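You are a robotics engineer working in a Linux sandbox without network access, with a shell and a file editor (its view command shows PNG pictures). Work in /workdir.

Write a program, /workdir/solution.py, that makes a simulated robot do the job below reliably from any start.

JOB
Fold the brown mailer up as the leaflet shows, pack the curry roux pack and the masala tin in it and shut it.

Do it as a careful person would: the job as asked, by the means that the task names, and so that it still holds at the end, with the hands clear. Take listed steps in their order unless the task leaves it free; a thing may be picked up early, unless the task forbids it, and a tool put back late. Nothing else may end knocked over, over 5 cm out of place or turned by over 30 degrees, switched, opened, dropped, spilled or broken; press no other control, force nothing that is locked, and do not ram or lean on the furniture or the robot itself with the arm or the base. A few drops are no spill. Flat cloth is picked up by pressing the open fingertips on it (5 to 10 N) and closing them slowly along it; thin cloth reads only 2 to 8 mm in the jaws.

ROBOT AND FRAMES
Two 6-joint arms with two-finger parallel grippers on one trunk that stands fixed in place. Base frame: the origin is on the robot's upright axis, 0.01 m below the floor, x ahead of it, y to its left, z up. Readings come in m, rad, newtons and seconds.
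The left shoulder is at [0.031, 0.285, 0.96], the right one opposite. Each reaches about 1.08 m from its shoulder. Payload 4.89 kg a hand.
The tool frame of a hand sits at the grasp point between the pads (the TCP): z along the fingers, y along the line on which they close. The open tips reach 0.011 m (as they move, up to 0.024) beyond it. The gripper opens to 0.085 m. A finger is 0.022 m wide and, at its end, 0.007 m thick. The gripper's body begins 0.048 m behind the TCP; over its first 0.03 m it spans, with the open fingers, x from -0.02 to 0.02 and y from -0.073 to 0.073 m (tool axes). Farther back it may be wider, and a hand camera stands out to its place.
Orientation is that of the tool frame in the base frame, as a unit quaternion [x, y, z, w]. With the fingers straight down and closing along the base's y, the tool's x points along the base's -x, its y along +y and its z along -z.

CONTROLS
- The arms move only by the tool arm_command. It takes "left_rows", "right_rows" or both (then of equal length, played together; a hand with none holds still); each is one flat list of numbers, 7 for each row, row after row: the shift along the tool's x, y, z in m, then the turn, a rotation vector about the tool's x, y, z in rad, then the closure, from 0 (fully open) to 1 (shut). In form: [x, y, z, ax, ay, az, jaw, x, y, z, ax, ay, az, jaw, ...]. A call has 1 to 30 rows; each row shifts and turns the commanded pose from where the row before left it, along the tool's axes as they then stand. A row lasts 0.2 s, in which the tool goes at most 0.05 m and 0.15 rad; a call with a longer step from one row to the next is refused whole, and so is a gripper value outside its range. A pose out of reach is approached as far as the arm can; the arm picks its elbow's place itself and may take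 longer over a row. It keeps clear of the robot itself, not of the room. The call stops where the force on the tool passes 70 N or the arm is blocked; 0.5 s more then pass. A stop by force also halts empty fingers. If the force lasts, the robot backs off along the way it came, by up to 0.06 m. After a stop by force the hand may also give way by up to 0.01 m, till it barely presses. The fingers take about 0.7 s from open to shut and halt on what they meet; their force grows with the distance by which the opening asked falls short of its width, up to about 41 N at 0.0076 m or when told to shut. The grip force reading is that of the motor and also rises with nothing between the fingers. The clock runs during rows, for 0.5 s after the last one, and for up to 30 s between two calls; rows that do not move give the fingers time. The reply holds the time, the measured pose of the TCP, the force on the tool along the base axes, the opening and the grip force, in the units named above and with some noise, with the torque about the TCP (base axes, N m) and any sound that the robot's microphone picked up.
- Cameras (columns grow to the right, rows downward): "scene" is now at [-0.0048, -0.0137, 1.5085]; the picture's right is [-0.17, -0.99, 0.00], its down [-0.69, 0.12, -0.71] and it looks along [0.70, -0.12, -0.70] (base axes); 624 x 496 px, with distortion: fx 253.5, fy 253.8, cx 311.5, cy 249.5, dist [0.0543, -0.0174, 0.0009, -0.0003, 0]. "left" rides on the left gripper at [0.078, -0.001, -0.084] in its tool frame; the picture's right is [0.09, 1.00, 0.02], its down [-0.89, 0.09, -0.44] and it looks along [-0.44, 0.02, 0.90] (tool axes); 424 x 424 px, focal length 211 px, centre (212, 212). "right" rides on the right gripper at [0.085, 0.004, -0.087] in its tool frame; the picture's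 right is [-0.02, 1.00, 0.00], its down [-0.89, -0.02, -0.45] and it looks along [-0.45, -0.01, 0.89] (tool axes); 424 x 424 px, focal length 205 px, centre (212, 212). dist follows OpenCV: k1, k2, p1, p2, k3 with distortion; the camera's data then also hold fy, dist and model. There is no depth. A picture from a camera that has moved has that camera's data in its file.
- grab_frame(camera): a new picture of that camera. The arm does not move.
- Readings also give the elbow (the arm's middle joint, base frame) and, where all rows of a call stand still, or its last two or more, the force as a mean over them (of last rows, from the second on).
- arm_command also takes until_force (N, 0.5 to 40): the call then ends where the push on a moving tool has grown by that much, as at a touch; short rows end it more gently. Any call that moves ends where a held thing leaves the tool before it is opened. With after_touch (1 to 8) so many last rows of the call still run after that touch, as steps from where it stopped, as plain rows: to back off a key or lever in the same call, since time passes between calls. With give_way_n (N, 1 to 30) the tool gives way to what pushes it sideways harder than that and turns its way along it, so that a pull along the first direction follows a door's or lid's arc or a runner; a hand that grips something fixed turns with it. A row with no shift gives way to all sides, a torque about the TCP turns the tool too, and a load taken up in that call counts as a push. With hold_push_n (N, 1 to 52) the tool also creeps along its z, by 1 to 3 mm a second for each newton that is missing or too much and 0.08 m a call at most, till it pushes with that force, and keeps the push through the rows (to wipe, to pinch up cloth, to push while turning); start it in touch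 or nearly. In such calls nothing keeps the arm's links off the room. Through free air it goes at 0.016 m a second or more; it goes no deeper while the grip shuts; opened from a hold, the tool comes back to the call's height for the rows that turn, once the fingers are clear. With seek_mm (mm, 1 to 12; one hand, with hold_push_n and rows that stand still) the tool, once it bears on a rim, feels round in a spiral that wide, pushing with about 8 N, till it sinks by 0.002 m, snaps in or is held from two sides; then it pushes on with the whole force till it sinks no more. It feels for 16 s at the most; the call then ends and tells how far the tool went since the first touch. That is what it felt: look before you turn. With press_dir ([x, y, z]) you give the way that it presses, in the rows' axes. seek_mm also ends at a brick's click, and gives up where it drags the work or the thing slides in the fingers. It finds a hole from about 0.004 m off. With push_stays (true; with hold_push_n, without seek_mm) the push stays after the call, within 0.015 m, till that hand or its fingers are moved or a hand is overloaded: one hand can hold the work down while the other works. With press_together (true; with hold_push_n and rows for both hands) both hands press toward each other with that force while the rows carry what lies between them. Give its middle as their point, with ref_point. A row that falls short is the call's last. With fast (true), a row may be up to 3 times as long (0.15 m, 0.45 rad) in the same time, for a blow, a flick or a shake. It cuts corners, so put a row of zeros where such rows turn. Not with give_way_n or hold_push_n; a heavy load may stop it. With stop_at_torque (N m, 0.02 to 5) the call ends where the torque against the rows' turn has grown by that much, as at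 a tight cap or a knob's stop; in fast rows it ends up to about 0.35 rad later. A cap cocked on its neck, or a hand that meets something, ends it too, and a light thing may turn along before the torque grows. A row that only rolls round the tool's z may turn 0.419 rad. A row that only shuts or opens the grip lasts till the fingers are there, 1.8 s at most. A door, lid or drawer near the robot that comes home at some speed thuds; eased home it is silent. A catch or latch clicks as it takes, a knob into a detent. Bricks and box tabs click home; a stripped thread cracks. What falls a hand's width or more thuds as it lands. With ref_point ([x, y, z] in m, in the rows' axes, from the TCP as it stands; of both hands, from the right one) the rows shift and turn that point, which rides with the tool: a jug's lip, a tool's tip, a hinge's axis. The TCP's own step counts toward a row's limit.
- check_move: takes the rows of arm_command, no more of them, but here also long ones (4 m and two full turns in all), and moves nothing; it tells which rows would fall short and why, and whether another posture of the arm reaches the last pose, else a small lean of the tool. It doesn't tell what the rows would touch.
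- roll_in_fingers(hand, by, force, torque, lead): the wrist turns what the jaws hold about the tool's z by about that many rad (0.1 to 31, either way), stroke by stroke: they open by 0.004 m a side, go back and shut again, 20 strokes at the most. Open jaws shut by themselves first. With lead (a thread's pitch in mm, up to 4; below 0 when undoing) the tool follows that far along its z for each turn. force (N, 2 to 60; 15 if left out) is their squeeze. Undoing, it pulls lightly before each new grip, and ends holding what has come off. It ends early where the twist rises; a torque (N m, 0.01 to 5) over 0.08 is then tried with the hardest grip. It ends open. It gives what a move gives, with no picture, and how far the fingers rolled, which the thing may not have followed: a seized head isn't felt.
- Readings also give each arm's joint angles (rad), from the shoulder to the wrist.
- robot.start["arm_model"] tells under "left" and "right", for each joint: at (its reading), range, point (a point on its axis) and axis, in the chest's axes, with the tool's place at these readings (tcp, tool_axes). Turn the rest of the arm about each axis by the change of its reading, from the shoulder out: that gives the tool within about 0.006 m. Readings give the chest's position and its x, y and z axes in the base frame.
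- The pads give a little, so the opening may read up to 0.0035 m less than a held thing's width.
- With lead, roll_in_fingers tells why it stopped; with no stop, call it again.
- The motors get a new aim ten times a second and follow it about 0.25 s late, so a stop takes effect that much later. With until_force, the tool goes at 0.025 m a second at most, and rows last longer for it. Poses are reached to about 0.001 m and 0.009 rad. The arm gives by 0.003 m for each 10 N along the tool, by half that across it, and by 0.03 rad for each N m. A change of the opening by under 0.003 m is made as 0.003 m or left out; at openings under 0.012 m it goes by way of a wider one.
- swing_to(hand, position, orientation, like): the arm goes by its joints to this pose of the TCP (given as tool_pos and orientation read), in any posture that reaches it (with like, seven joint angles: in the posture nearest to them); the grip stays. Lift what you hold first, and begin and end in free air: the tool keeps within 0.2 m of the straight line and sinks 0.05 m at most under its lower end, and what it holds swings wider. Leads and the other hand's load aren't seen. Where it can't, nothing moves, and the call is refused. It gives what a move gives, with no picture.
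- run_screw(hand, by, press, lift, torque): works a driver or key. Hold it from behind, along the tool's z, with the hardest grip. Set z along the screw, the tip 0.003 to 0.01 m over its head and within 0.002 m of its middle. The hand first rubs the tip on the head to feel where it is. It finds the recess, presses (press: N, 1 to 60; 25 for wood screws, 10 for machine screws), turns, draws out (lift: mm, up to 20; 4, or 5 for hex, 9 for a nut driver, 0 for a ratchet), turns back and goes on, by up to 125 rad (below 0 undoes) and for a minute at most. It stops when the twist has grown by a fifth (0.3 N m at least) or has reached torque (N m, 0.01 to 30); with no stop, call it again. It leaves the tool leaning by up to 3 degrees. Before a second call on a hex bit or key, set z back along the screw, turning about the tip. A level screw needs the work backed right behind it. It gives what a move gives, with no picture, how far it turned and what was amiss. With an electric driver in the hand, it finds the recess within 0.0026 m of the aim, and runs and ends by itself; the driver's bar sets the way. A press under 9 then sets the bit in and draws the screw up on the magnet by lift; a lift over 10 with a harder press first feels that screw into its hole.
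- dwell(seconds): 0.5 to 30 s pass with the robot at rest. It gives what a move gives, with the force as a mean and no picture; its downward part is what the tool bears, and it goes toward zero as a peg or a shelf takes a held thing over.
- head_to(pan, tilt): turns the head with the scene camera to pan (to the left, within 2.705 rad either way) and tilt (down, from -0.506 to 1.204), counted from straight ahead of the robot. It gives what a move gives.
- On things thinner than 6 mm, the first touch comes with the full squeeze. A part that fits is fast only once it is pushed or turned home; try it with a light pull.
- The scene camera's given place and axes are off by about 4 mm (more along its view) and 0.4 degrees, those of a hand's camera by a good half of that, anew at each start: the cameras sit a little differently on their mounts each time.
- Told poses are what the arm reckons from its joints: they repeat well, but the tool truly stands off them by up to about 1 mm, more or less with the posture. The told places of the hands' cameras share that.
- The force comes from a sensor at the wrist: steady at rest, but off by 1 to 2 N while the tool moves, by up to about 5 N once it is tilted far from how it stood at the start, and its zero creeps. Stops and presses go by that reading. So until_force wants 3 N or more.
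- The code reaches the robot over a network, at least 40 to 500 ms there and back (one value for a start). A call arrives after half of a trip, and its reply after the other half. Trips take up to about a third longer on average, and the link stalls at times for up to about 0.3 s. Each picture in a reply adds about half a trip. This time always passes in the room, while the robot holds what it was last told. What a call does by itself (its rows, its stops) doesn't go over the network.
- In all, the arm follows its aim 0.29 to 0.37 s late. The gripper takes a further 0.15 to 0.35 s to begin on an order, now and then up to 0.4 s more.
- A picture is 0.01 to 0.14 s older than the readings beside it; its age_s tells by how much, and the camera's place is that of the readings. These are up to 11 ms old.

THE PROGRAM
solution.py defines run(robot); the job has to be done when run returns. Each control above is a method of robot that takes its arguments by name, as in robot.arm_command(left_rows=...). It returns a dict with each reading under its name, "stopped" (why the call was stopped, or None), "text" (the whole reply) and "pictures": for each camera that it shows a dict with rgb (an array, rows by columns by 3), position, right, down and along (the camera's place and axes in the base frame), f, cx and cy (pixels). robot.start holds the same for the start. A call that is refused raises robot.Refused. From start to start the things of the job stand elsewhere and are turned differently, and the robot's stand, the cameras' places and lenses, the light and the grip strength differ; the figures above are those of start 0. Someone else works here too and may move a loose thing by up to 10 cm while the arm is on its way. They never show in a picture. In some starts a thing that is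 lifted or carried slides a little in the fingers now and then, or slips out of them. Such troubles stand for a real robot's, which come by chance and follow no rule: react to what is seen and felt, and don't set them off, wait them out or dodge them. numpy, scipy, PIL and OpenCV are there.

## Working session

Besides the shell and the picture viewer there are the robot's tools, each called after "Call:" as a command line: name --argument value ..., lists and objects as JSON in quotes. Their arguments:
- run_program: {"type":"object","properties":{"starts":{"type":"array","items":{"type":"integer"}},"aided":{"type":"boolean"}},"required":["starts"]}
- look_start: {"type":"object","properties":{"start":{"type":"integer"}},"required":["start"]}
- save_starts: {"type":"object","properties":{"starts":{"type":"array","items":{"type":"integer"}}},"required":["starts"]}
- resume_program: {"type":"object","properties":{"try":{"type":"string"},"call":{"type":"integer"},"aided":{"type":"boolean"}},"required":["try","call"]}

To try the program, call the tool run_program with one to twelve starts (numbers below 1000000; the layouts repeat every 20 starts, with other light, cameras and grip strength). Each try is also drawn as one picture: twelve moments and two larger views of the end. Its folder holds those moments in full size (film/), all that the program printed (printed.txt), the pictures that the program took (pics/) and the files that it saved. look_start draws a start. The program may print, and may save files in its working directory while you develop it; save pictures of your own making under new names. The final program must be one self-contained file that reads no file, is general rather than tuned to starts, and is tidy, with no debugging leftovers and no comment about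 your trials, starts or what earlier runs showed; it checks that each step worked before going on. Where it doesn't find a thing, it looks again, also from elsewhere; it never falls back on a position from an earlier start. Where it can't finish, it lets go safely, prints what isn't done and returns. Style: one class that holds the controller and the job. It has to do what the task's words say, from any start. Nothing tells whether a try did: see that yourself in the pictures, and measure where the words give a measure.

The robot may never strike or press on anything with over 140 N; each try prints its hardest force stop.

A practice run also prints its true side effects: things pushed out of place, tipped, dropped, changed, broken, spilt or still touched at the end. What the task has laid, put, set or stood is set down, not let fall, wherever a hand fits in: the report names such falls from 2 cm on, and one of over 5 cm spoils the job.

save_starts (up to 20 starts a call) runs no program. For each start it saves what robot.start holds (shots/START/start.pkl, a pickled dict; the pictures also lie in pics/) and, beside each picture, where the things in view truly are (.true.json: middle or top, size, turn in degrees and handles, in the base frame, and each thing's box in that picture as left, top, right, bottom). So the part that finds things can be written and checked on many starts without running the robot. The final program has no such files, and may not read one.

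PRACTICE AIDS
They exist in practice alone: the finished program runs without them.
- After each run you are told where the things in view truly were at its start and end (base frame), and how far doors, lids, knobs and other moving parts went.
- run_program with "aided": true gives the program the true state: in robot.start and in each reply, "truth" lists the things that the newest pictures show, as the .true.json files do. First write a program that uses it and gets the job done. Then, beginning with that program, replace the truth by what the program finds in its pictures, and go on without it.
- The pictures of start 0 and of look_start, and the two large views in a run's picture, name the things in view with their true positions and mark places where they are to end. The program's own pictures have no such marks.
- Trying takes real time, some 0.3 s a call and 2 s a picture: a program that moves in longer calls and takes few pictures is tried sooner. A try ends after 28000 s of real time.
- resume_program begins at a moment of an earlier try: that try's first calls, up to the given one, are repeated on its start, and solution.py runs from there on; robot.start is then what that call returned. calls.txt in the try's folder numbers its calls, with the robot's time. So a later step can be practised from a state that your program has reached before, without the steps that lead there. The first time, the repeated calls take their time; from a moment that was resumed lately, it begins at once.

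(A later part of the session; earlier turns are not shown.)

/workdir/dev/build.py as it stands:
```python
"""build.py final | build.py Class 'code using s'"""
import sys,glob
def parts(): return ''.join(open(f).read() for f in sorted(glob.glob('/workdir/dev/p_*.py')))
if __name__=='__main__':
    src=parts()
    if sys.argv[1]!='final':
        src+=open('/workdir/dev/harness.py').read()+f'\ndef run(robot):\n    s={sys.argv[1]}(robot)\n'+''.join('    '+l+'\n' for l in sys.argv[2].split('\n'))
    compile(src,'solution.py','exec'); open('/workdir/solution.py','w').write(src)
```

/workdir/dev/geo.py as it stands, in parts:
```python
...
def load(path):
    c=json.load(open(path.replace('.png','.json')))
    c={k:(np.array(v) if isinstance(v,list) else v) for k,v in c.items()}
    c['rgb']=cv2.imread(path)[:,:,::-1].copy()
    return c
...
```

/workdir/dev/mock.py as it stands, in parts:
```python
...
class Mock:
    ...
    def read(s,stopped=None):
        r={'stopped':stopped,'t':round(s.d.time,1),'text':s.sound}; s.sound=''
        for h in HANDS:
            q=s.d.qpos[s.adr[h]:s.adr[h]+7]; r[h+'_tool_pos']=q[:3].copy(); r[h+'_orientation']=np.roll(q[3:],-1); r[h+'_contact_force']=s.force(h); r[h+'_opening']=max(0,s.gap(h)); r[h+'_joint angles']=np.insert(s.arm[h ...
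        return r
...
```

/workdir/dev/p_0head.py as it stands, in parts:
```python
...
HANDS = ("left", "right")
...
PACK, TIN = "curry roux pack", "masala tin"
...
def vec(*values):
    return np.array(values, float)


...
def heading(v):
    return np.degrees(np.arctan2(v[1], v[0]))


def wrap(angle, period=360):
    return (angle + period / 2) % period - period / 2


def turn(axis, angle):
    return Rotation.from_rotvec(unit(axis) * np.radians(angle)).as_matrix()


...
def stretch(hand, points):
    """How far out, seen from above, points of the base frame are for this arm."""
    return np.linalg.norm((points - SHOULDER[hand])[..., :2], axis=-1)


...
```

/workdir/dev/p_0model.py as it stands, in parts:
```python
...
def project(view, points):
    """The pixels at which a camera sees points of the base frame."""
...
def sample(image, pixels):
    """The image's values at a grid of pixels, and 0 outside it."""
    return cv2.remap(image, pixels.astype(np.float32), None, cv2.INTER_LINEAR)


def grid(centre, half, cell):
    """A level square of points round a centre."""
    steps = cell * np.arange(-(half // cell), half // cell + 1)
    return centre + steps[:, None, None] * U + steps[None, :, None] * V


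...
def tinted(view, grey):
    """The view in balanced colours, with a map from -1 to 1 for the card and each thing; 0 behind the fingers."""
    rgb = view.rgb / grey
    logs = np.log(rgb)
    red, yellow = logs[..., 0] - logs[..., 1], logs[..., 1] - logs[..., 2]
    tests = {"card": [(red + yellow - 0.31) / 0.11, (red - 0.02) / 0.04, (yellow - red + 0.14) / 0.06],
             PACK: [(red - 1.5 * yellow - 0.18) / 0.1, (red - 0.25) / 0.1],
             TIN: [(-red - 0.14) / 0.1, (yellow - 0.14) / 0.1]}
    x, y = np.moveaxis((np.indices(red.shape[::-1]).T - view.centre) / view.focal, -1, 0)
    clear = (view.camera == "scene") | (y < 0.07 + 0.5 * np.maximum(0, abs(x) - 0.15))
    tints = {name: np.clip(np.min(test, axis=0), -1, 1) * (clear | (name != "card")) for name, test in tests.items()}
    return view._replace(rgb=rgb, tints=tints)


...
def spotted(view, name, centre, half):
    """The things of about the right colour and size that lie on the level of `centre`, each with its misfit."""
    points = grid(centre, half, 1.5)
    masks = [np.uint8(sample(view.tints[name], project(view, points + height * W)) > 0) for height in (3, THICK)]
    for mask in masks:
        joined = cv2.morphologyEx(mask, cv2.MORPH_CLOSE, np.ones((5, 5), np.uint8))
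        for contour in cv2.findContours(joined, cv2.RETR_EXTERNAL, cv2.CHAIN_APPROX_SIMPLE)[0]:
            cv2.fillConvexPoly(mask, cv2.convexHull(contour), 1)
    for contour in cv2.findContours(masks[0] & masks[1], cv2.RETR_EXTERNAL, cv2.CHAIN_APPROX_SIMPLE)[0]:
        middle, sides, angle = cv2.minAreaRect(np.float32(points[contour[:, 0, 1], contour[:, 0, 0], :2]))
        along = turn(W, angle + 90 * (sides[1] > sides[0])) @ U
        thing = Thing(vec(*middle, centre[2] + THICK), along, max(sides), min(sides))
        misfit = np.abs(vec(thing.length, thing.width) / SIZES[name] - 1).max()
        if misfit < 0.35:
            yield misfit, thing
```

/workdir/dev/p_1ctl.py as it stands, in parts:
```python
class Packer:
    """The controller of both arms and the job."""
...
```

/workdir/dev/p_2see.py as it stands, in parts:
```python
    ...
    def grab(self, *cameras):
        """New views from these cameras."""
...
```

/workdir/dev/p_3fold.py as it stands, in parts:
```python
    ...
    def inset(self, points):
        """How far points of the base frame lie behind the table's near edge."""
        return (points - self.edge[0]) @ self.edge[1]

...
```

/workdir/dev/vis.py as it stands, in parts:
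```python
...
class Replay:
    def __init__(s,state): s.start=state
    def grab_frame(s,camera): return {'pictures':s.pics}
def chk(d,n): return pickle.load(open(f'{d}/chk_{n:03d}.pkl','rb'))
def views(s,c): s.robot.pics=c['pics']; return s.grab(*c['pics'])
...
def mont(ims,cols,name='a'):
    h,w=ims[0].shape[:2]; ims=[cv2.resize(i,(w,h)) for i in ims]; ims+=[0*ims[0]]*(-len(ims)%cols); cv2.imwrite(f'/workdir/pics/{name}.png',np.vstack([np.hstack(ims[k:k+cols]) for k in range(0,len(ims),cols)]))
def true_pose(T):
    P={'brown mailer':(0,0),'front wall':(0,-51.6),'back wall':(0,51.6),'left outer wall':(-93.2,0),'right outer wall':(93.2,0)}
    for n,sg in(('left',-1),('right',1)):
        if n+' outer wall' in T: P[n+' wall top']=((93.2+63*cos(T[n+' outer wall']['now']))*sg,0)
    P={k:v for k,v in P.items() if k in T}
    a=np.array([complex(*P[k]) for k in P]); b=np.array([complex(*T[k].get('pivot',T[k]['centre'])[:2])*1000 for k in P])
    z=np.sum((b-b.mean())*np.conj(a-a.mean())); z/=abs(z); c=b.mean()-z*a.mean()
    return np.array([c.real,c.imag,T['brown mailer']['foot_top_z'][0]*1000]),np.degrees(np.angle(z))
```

View /workdir/pics/a.png

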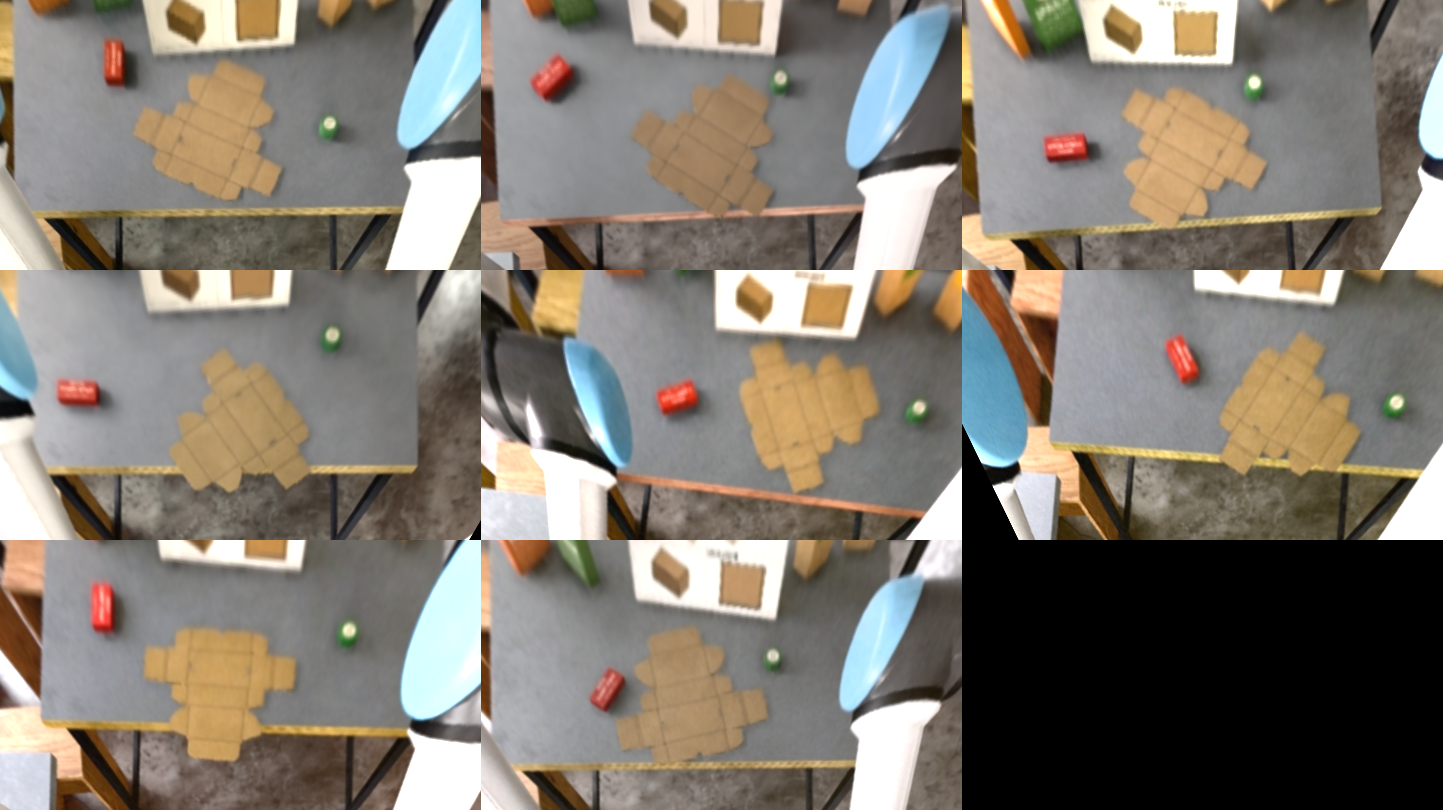

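```bash
cd /workdir && cat >> dev/p_0model.py <<'EOF'
def table_edge(view, centre):
    """A point of the table's near edge, where its grey top ends, and the way from there onto the table."""
    cast, fits = np.abs(np.log(view.rgb[..., 0] / view.rgb[..., 2])), []
    for angle in np.arange(-30, 30, 0.5):
        points = centre + grid(0, 400, 4)[:110] @ turn(W, -angle)
        casts = sample(cast, project(view, points))
        steps = np.clip(casts[:-2] - casts[2:], 0, 0.3).mean(1)
        fits.append((steps.max(), angle, points[steps.argmax() + 1, 100], turn(W, angle) @ U))
    return max(fits)[2:]


EOF
cat > /tmp/e2.py <<'EOF'
exec(open('/workdir/dev/vis.py').read())
cal=pickle.load(open('/tmp/cal.pkl','rb')); ims=[]
for d in sorted(glob.glob('runs/029_*'))[:8]:
    c=chk(d,1); s=Packer(Replay(c['state'])); s.origin,s.axes,s.mounts=cal[d]
    vs=views(s,c); v=[v for v in vs if v.camera=='scene'][0]
    t=time.time(); p,n=table_edge(v,s.origin); print(d,p,heading(n).round(1),round(time.time()-t,2))
    for cam,raw in chk(d,4)['pics'].items():
        s.robot.pics={cam:raw}; w=s.grab(cam)[0]; s.greys[cam]=(cv2.GaussianBlur(np.float32(raw["rgb"]), (0, 0), 0.7) + 4)[5,5]/w.rgb[5,5]
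    for k in (1,5,6):
      c=chk(d,k)
      for v in views(s,c):
        for name in (PACK,TIN):
            if name not in c['truth'] or (k==1)!=(v.camera=='scene') or v.camera=={PACK:'right',TIN:'left'}[name]: continue
            t=c['truth'][name]; C=1000*np.array(t['centre']); S=1000*np.array(t['size'])
            f=sorted(spotted(v,name,vec(850,0,s.origin[2]),700) if k==1 else spotted(v,name,vec(*C[:2],s.origin[2]),200),key=lambda a:a[0])
            print('  ',k,name[:5],len(f),*([round(f[0][0],2),(f[0][1].top-C)[:2],vec(f[0][1].length,f[0][1].width)-S[:2],round(wrap(heading(f[0][1].along)-t['yaw'],180),1) if name==PACK else ''] if f else []),end=' |')
      print()
EOF
python3 /tmp/e2.py
```

```text
runs/029_start21 [620.   96.3 744. ] 1.0 0.21
   1 curry 1 0.07 [0.  2.5] [15.  6.] 1.0 |   1 masal 1 0.04 [-2.2 -1. ] [6.5 5. ]  |
   5 curry 1 0.06 [0.8 0. ] [4.5 6. ] 1.0 |   5 masal 1 0.09 [ 0.  -0.8] [ 3.5 -1. ]  |
   6 curry 1 0.03 [0.8 0.7] [7.5 4.5] 1.0 |   6 masal 1 0.05 [ 0. -0.] [1. 1.]  |
runs/029_start22 [612.1  52.2 747. ] 2.5 0.17
   1 curry 0 |   1 masal 1 0.2 [-8.  -0.5] [ 0. -9.]  |
   5 curry 1 0.22 [-0.7 -2.2] [ 3.9 10.8] 1.0 |   5 masal 1 0.03 [-1.1 -0.4] [1.2 0.1]  |
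   6 curry 1 0.16 [ 108.8 -131.7] [16.7 -8.3] 42.3 |   6 masal 1 0.04 [-1.5  0. ] [0. 0.]  |
runs/029_start28 [588.3   8.3 745.7] 4.0 0.16
   1 curry 1 0.35 [-0.7 -1.1] [12.8 17.9] -1.2 |   1 masal 1 0.07 [-3.5 -0.8] [8.  3.5]  |
   5 curry 1 0.15 [-1.  -0.9] [6.4 7.1] 0.1 |   5 masal 1 0.03 [ 0.  -0.8] [4.2 2.1]  |
   6 curry 1 0.14 [-1.  -0.5] [5.  6.6] 0.0 |   6 masal 1 0.04 [0.8 0. ] [3.5 2. ]  |
runs/029_start31 [658.9 -45.9 728.7] 0.5 0.17
   1 curry 1 0.26 [-1.5 -1.4] [10.1 13.9] 0.6 |   1 masal 2 0.09 [378.1 -29.3] [-2.7 -8. ]  |
   5 curry 1 0.1 [-0.4 -1.6] [5.  5.3] 0.1 |   5 masal 1 0.07 [ 0.  -1.5] [1. 1.]  |
   6 curry 1 0.09 [-0.5 -1.3] [4.1 5. ] 0.1 |   6 masal 1 0.04 [-0.8 -0.8] [-0.5 -0.5]  |
runs/029_start33 [ 581.  -167.5  743.2] -7.0 0.17
   1 curry 0 |   1 masal 1 0.11 [-12.3   5.2] [9.4 1.1]  |
   5 curry 1 0.24 [ 0.9 -3.4] [ 3.3 16.1] 1.8 |   5 masal 0 |
   6 curry 1 0.14 [-1.2 -1.2] [ 5.  10.7] -0.3 |   6 masal 1 0.05 [-0.4  1.1] [1.1 0. ]  |
runs/029_start34 [ 681.1 -195.1  736.2] -4.5 0.17
   1 curry 1 0.25 [-2.4 -0.6] [16.1 14.8] 0.6 |   1 masal 1 0.15 [-3.5  1. ] [6.4 5.1]  |
   5 curry 1 0.12 [ 0.4 -0.3] [5.2 7.6] -0.5 |   5 masal 1 0.08 [-0.4 -0.4] [2.5 1.4]  |
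   6 curry 1 0.11 [ 0.5 -0.1] [4.7 6.7] 0.6 |   6 masal 1 0.06 [-0.7 -0.8] [ 1.4 -0.7]  |
runs/029_start37 [699.4  64.7 748.8] -1.0 0.17
   1 curry 1 0.25 [ 0.8 -1.8] [20.5 11.5] 0.0 |   1 masal 1 0.17 [-6.5  2. ] [8.7 6.1]  |
   5 curry 1 0.14 [-0.8 -2.2] [5.5 5.5] 0.0 |   5 masal 1 0.04 [-0.8 -0.8] [1.5 1.5]  |
   6 curry 1 0.08 [-2.2 -2.3] [5.5 2.5] 0.0 |   6 masal 1 0.02 [ 0. -0.] [0.3 0.3]  |
runs/029_start38 [579.8  86.  738.7] 1.0 0.17
   1 curry 1 0.12 [-3.  -1.2] [7.4 9.7] 0.5 |   1 masal 0 |
   5 curry 1 0.03 [-1.4  0.2] [3.1 4.2] 0.5 |   5 masal 1 0.09 [0.8 0. ] [1.5 0. ]  |
   6 curry 1 0.03 [-1.4  0.9] [2.1 3.1] 0.5 |   6 masal 1 0.12 [0.8 0. ] [ 0.  -1.5]  |
```

```bash
cd /workdir && cat > /tmp/e3.py <<'EOF'
exec(open('/workdir/dev/vis.py').read())
cal=pickle.load(open('/tmp/cal.pkl','rb')); ims=[]
for st,k,name in((22,1,PACK),(22,6,PACK),(33,1,PACK),(33,5,PACK),(33,5,TIN),(38,1,TIN),(22,1,TIN),(33,1,TIN)):
    d=f'runs/029_start{st}'
    c=chk(d,1); s=Packer(Replay(c['state'])); s.origin,s.axes,s.mounts=cal[d]
    for cam,raw in chk(d,4)['pics'].items():
        s.robot.pics={cam:raw}; w=s.grab(cam)[0]; s.greys[cam]=(cv2.GaussianBlur(np.float32(raw["rgb"]), (0, 0), 0.7) + 4)[5,5]/w.rgb[5,5]
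    c=chk(d,k); v=[v for v in views(s,c) if v.camera==('scene' if k==1 else {PACK:'left',TIN:'right'}[name])][0]
    C=1000*np.array(c['truth'][name]['centre']); P=project(v,grid(C+9*W,85,1))[::-1,::-1]
    im=sample(v.rgb,P); lg=np.log(im+1)
    ims.append(np.vstack([np.clip(im[:,:,::-1]*110/np.median(im),0,255),np.dstack([127+127*sample(v.tints[name],P)]*3),np.dstack([np.clip(127+(lg[...,0]-lg[...,1])*(80 if name==PACK else -200),0,255)]*3)]).astype(np.uint8))
    print(np.percentile(lg[...,0]-lg[...,1],[1,3,85,95])*100)
mont(ims,8)
EOF
python3 /tmp/e3.py
```

```text
[ -1.4  -1.3  90.5 140.6]
[ -2.5  -2.1 131.7 156.6]
[ -2.9  -2.2  96.7 135.6]
[  0.3   0.9  73.1 104.2]
[-24.9  -2.9   6.    9.7]
[-33.1 -21.7   1.2   1.7]
[-47.5 -31.    5.2  19.6]
[-56.4 -40.9   2.6   3.8]
```

View /workdir/pics/a.png

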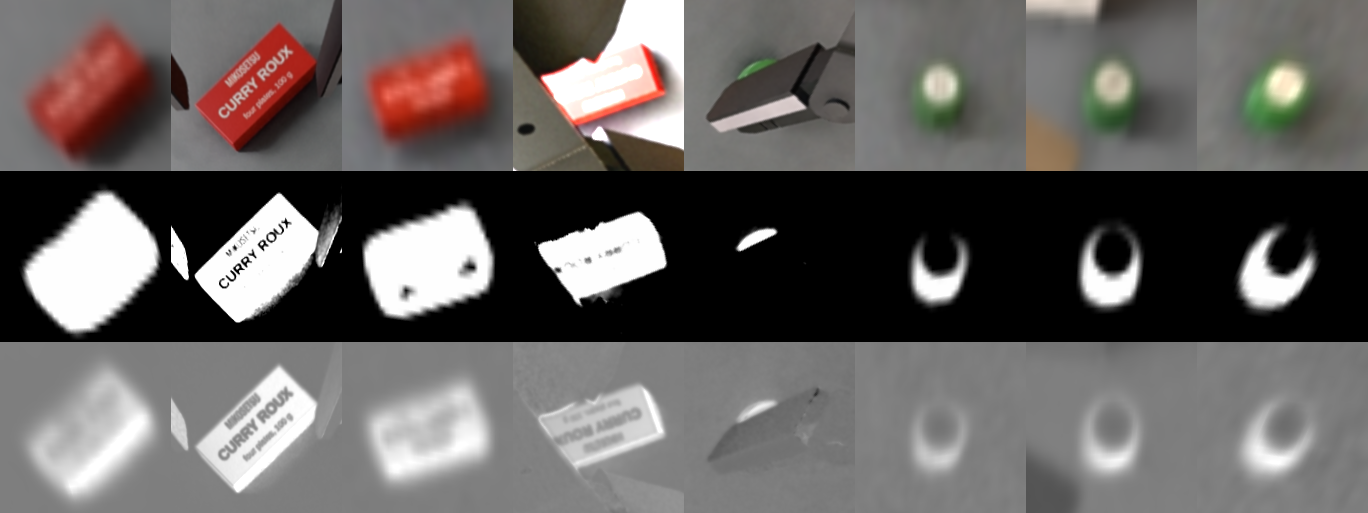

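```bash
cd /workdir && python3 - <<'EOF'
p='dev/p_0model.py'; t=open(p).read()
t=t.replace('PACK: [(red - 1.5 * yellow - 0.18) / 0.1, (red - 0.25) / 0.1]','PACK: [(red - 1.5 * yellow - 0.18) / 0.1, (red - 0.55) / 0.1]')
open(p,'w').write(t)
EOF
sed -i 's/if misfit < 0.35/if misfit < 0.6/' dev/p_0model.py; python3 /tmp/e2.py | cut -c1-130
cat > /tmp/e4.py <<'EOF'
exec(open('/workdir/dev/vis.py').read())
import json
L={}
for n in range(20):
    st=pickle.load(open(f'shots/{n}/start.pkl','rb')); T={}
    for f in glob.glob(f'shots/{n}/pics/*.true.json'):
        d=json.load(open(f)); d=d if isinstance(d,list) else d.get('things',d)
        for t in d: T[t['name'].replace('brown mailer ','')]=t
    s=Packer(Replay(st)); s.origin,yaw=true_pose(T); s.robot.pics=st['pictures']; v=s.grab('scene')[0]
    p,nr=table_edge(v,s.origin); s.edge=p,nr
    I=[1000*np.array(T[k]['centre']) for k in(PACK,TIN)]; L[n]=(s.origin,yaw,s.edge,I,T)
    def cl(y):
        c=vec(0,y,0); c=c+(90-s.inset(c))*U
        return [round(np.linalg.norm((i-c)[:2])-r) for i,r in zip(I,(62,28))]
    print(n,round(-s.inset(0*U)),heading(nr).round(),[cl(y) for y in(-100,-50,0,50)],[round(stretch(h,i)) for h,i in zip(HANDS,I)])
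pickle.dump(L,open('/tmp/L.pkl','wb'))
EOF
python3 /tmp/e4.py
```

```text
runs/029_start21 [620.   96.3 744. ] 1.0 0.17
   1 curry 1 0.02 [-1.5  1. ] [9. 3.] 1.0 |   1 masal 1 0.04 [-2.2 -1. ] [6.5 5. ]  |
   5 curry 1 0.05 [0.8 0. ] [1.5 3. ] 1.0 |   5 masal 1 0.09 [ 0.  -0.8] [ 3.5 -1. ]  |
   6 curry 2 0.02 [0.8 0. ] [4.5 3. ] 1.0 |   6 masal 1 0.05 [ 0. -0.] [1. 1.]  |
runs/029_start22 [612.1  52.2 747. ] 2.5 0.16
   1 curry 1 0.22 [-2. -4.] [-2.4 10.8] 1.0 |   1 masal 1 0.2 [-8.  -0.5] [ 0. -9.]  |
   5 curry 1 0.1 [ 0.4 -1.9] [0.7 4.4] 1.0 |   5 masal 1 0.03 [-1.1 -0.4] [1.2 0.1]  |
   6 curry 2 0.1 [-0.4 -1.1] [0.7 4.4] 1.0 |   6 masal 1 0.04 [-1.5  0. ] [0. 0.]  |
runs/029_start28 [588.3   8.3 745.7] 4.0 0.15
   1 curry 1 0.19 [-2.2 -2.2] [5.6 9. ] -0.3 |   1 masal 1 0.07 [-3.5 -0.8] [8.  3.5]  |
   5 curry 1 0.1 [-0.9 -1.3] [3.8 4.3] 0.0 |   5 masal 1 0.03 [ 0.  -0.8] [4.2 2.1]  |
   6 curry 1 0.1 [-0.8 -1. ] [2.9 4.4] 0.0 |   6 masal 1 0.04 [0.8 0. ] [3.5 2. ]  |
runs/029_start31 [658.9 -45.9 728.7] 0.5 0.15
   1 curry 1 0.05 [-2.8 -3. ] [0.3 2.8] 0.8 |   1 masal 2 0.09 [378.1 -29.3] [-2.7 -8. ]  |
   5 curry 1 0.06 [-0.6 -2.1] [3.6 3.3] 0.1 |   5 masal 1 0.07 [ 0.  -1.5] [1. 1.]  |
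   6 curry 1 0.06 [-0.7 -1.4] [2.4 3.5] 0.1 |   6 masal 1 0.04 [-0.8 -0.8] [-0.5 -0.5]  |
runs/029_start33 [ 581.  -167.5  743.2] -7.0 0.17
   1 curry 1 0.2 [-0.9 -0.6] [ 7.7 14. ] -1.6 |   1 masal 2 0.11 [-12.3   5.2] [9.4 1.1]  |
   5 curry 1 0.13 [ 2.  -2.1] [3.1 9.9] -0.0 |   5 masal 0 |
   6 curry 1 0.03 [ 0.6 -0.7] [3.7 4.7] -0.6 |   6 masal 1 0.05 [-0.4  1.1] [1.1 0. ]  |
runs/029_start34 [ 681.1 -195.1  736.2] -4.5 0.16
   1 curry 1 0.12 [-3.2 -1.4] [7.4 7.4] 0.6 |   1 masal 1 0.15 [-3.5  1. ] [6.4 5.1]  |
   5 curry 1 0.07 [ 0.3 -0.8] [2.7 5. ] -0.5 |   5 masal 1 0.08 [-0.4 -0.4] [2.5 1.4]  |
   6 curry 1 0.06 [-0.  -0.5] [2.5 4.3] -0.5 |   6 masal 1 0.06 [-0.7 -0.8] [ 1.4 -0.7]  |
runs/029_start37 [699.4  64.7 748.8] -1.0 0.15
   1 curry 1 0.14 [ 0.  -3.3] [7.  5.5] 0.0 |   1 masal 1 0.17 [-6.5  2. ] [8.7 6.1]  |
   5 curry 1 0.08 [-1.5 -2.2] [1.  2.5] 0.0 |   5 masal 1 0.04 [-0.8 -0.8] [1.5 1.5]  |
   6 curry 1 0.08 [-2.2 -2.2] [2.5 2.5] 0.0 |   6 masal 1 0.02 [ 0. -0.] [0.3 0.3]  |
runs/029_start38 [579.8  86.  738.7] 1.0 0.16
   1 curry 1 0.07 [-4.3 -2.1] [-1.6  1.5] 0.7 |   1 masal 1 0.41 [-11.    0.2] [ -1.5 -18. ]  |
   5 curry 1 0.05 [-1.7 -0.3] [0.5 2.4] 0.3 |   5 masal 1 0.09 [0.8 0. ] [1.5 0. ]  |
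   6 curry 1 0.05 [-1.6  0.3] [0.3 1.8] 0.5 |   6 masal 1 0.12 [0.8 0. ] [ 0.  -1.5]  |
0 591 -5.0 [[353, 261], [313, 306], [276, 352], [243, 399]] [906, 731]
1 626 1.0 [[512, 184], [473, 224], [435, 267], [399, 313]] [987, 812]
2 617 2.0 [[605, 260], [561, 278], [519, 303], [477, 333]] [943, 962]
3 679 -2.0 [[285, 276], [239, 318], [194, 362], [152, 407]] [866, 874]
4 603 7.0 [[464, 237], [422, 265], [381, 298], [342, 335]] [857, 922]<string>:24: RuntimeWarning: invalid value encountered in scalar divide
Traceback (most recent call last):
  File "/tmp/e4.py", line 9, in <module>
    s=Packer(Replay(st)); s.origin,yaw=true_pose(T); s.robot.pics=st['pictures']; v=s.grab('scene')[0]
                                                                                    ~~~~~~^^^^^^^^^
  File "parts", line 418, in grab
  File "parts", line 187, in table_grey
IndexError: index -1 is out of bounds for axis 0 with size 0
```

```bash
cd /workdir && sed -i "s/s.origin,yaw=true_pose(T);/m=T['brown mailer']; s.origin,yaw=vec(*m['centre'][:2],m['foot_top_z'][0])*1000,m['yaw'];/" /tmp/e4.py && python3 /tmp/e4.py 2>&1 | tail -20
```

```text
0 591 -5.0 [[353, 261], [313, 305], [276, 352], [243, 399]] [906, 731]
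1 626 1.0 [[512, 184], [473, 224], [435, 267], [399, 313]] [987, 812]
2 621 2.0 [[604, 256], [560, 275], [517, 300], [475, 330]] [943, 962]
3 679 -2.0 [[285, 276], [239, 318], [194, 362], [152, 407]] [866, 874]
4 603 7.0 [[465, 238], [422, 265], [381, 298], [342, 335]] [857, 922]
5 657 -5.0 [[312, 346], [270, 389], [230, 434], [194, 479]] [920, 852]
6 632 1.0 [[462, 257], [422, 301], [384, 346], [348, 393]] [961, 820]
7 596 4.0 [[508, 187], [467, 198], [428, 218], [391, 247]] [923, 902]
8 592 4.0 [[452, 263], [404, 278], [356, 301], [309, 330]] [734, 954]
9 618 2.0 [[367, 171], [325, 208], [286, 249], [251, 292]] [880, 828]
10 618 -7.0 [[424, 156], [383, 202], [343, 249], [307, 297]] [960, 721]
11 675 0.0 [[526, 285], [477, 314], [428, 348], [379, 386]] [810, 981]
12 597 -2.0 [[318, 375], [281, 410], [248, 447], [220, 486]] [908, 923]
13 601 -7.0 [[226, 470], [184, 516], [145, 564], [113, 611]] [843, 773]
14 699 -4.0 [[185, 444], [153, 493], [128, 543], [115, 592]] [978, 785]
15 626 -6.0 [[204, 340], [170, 386], [142, 433], [124, 480]] [912, 772]
16 615 -6.0 [[431, 238], [386, 274], [344, 314], [303, 357]] [905, 820]
17 698 -1.0 [[502, 246], [457, 287], [413, 330], [371, 375]] [970, 900]
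18 580 0.0 [[391, 187], [343, 204], [296, 230], [249, 262]] [735, 862]
19 575 0.0 [[360, 280], [323, 329], [290, 378], [260, 427]] [898, 684]
```

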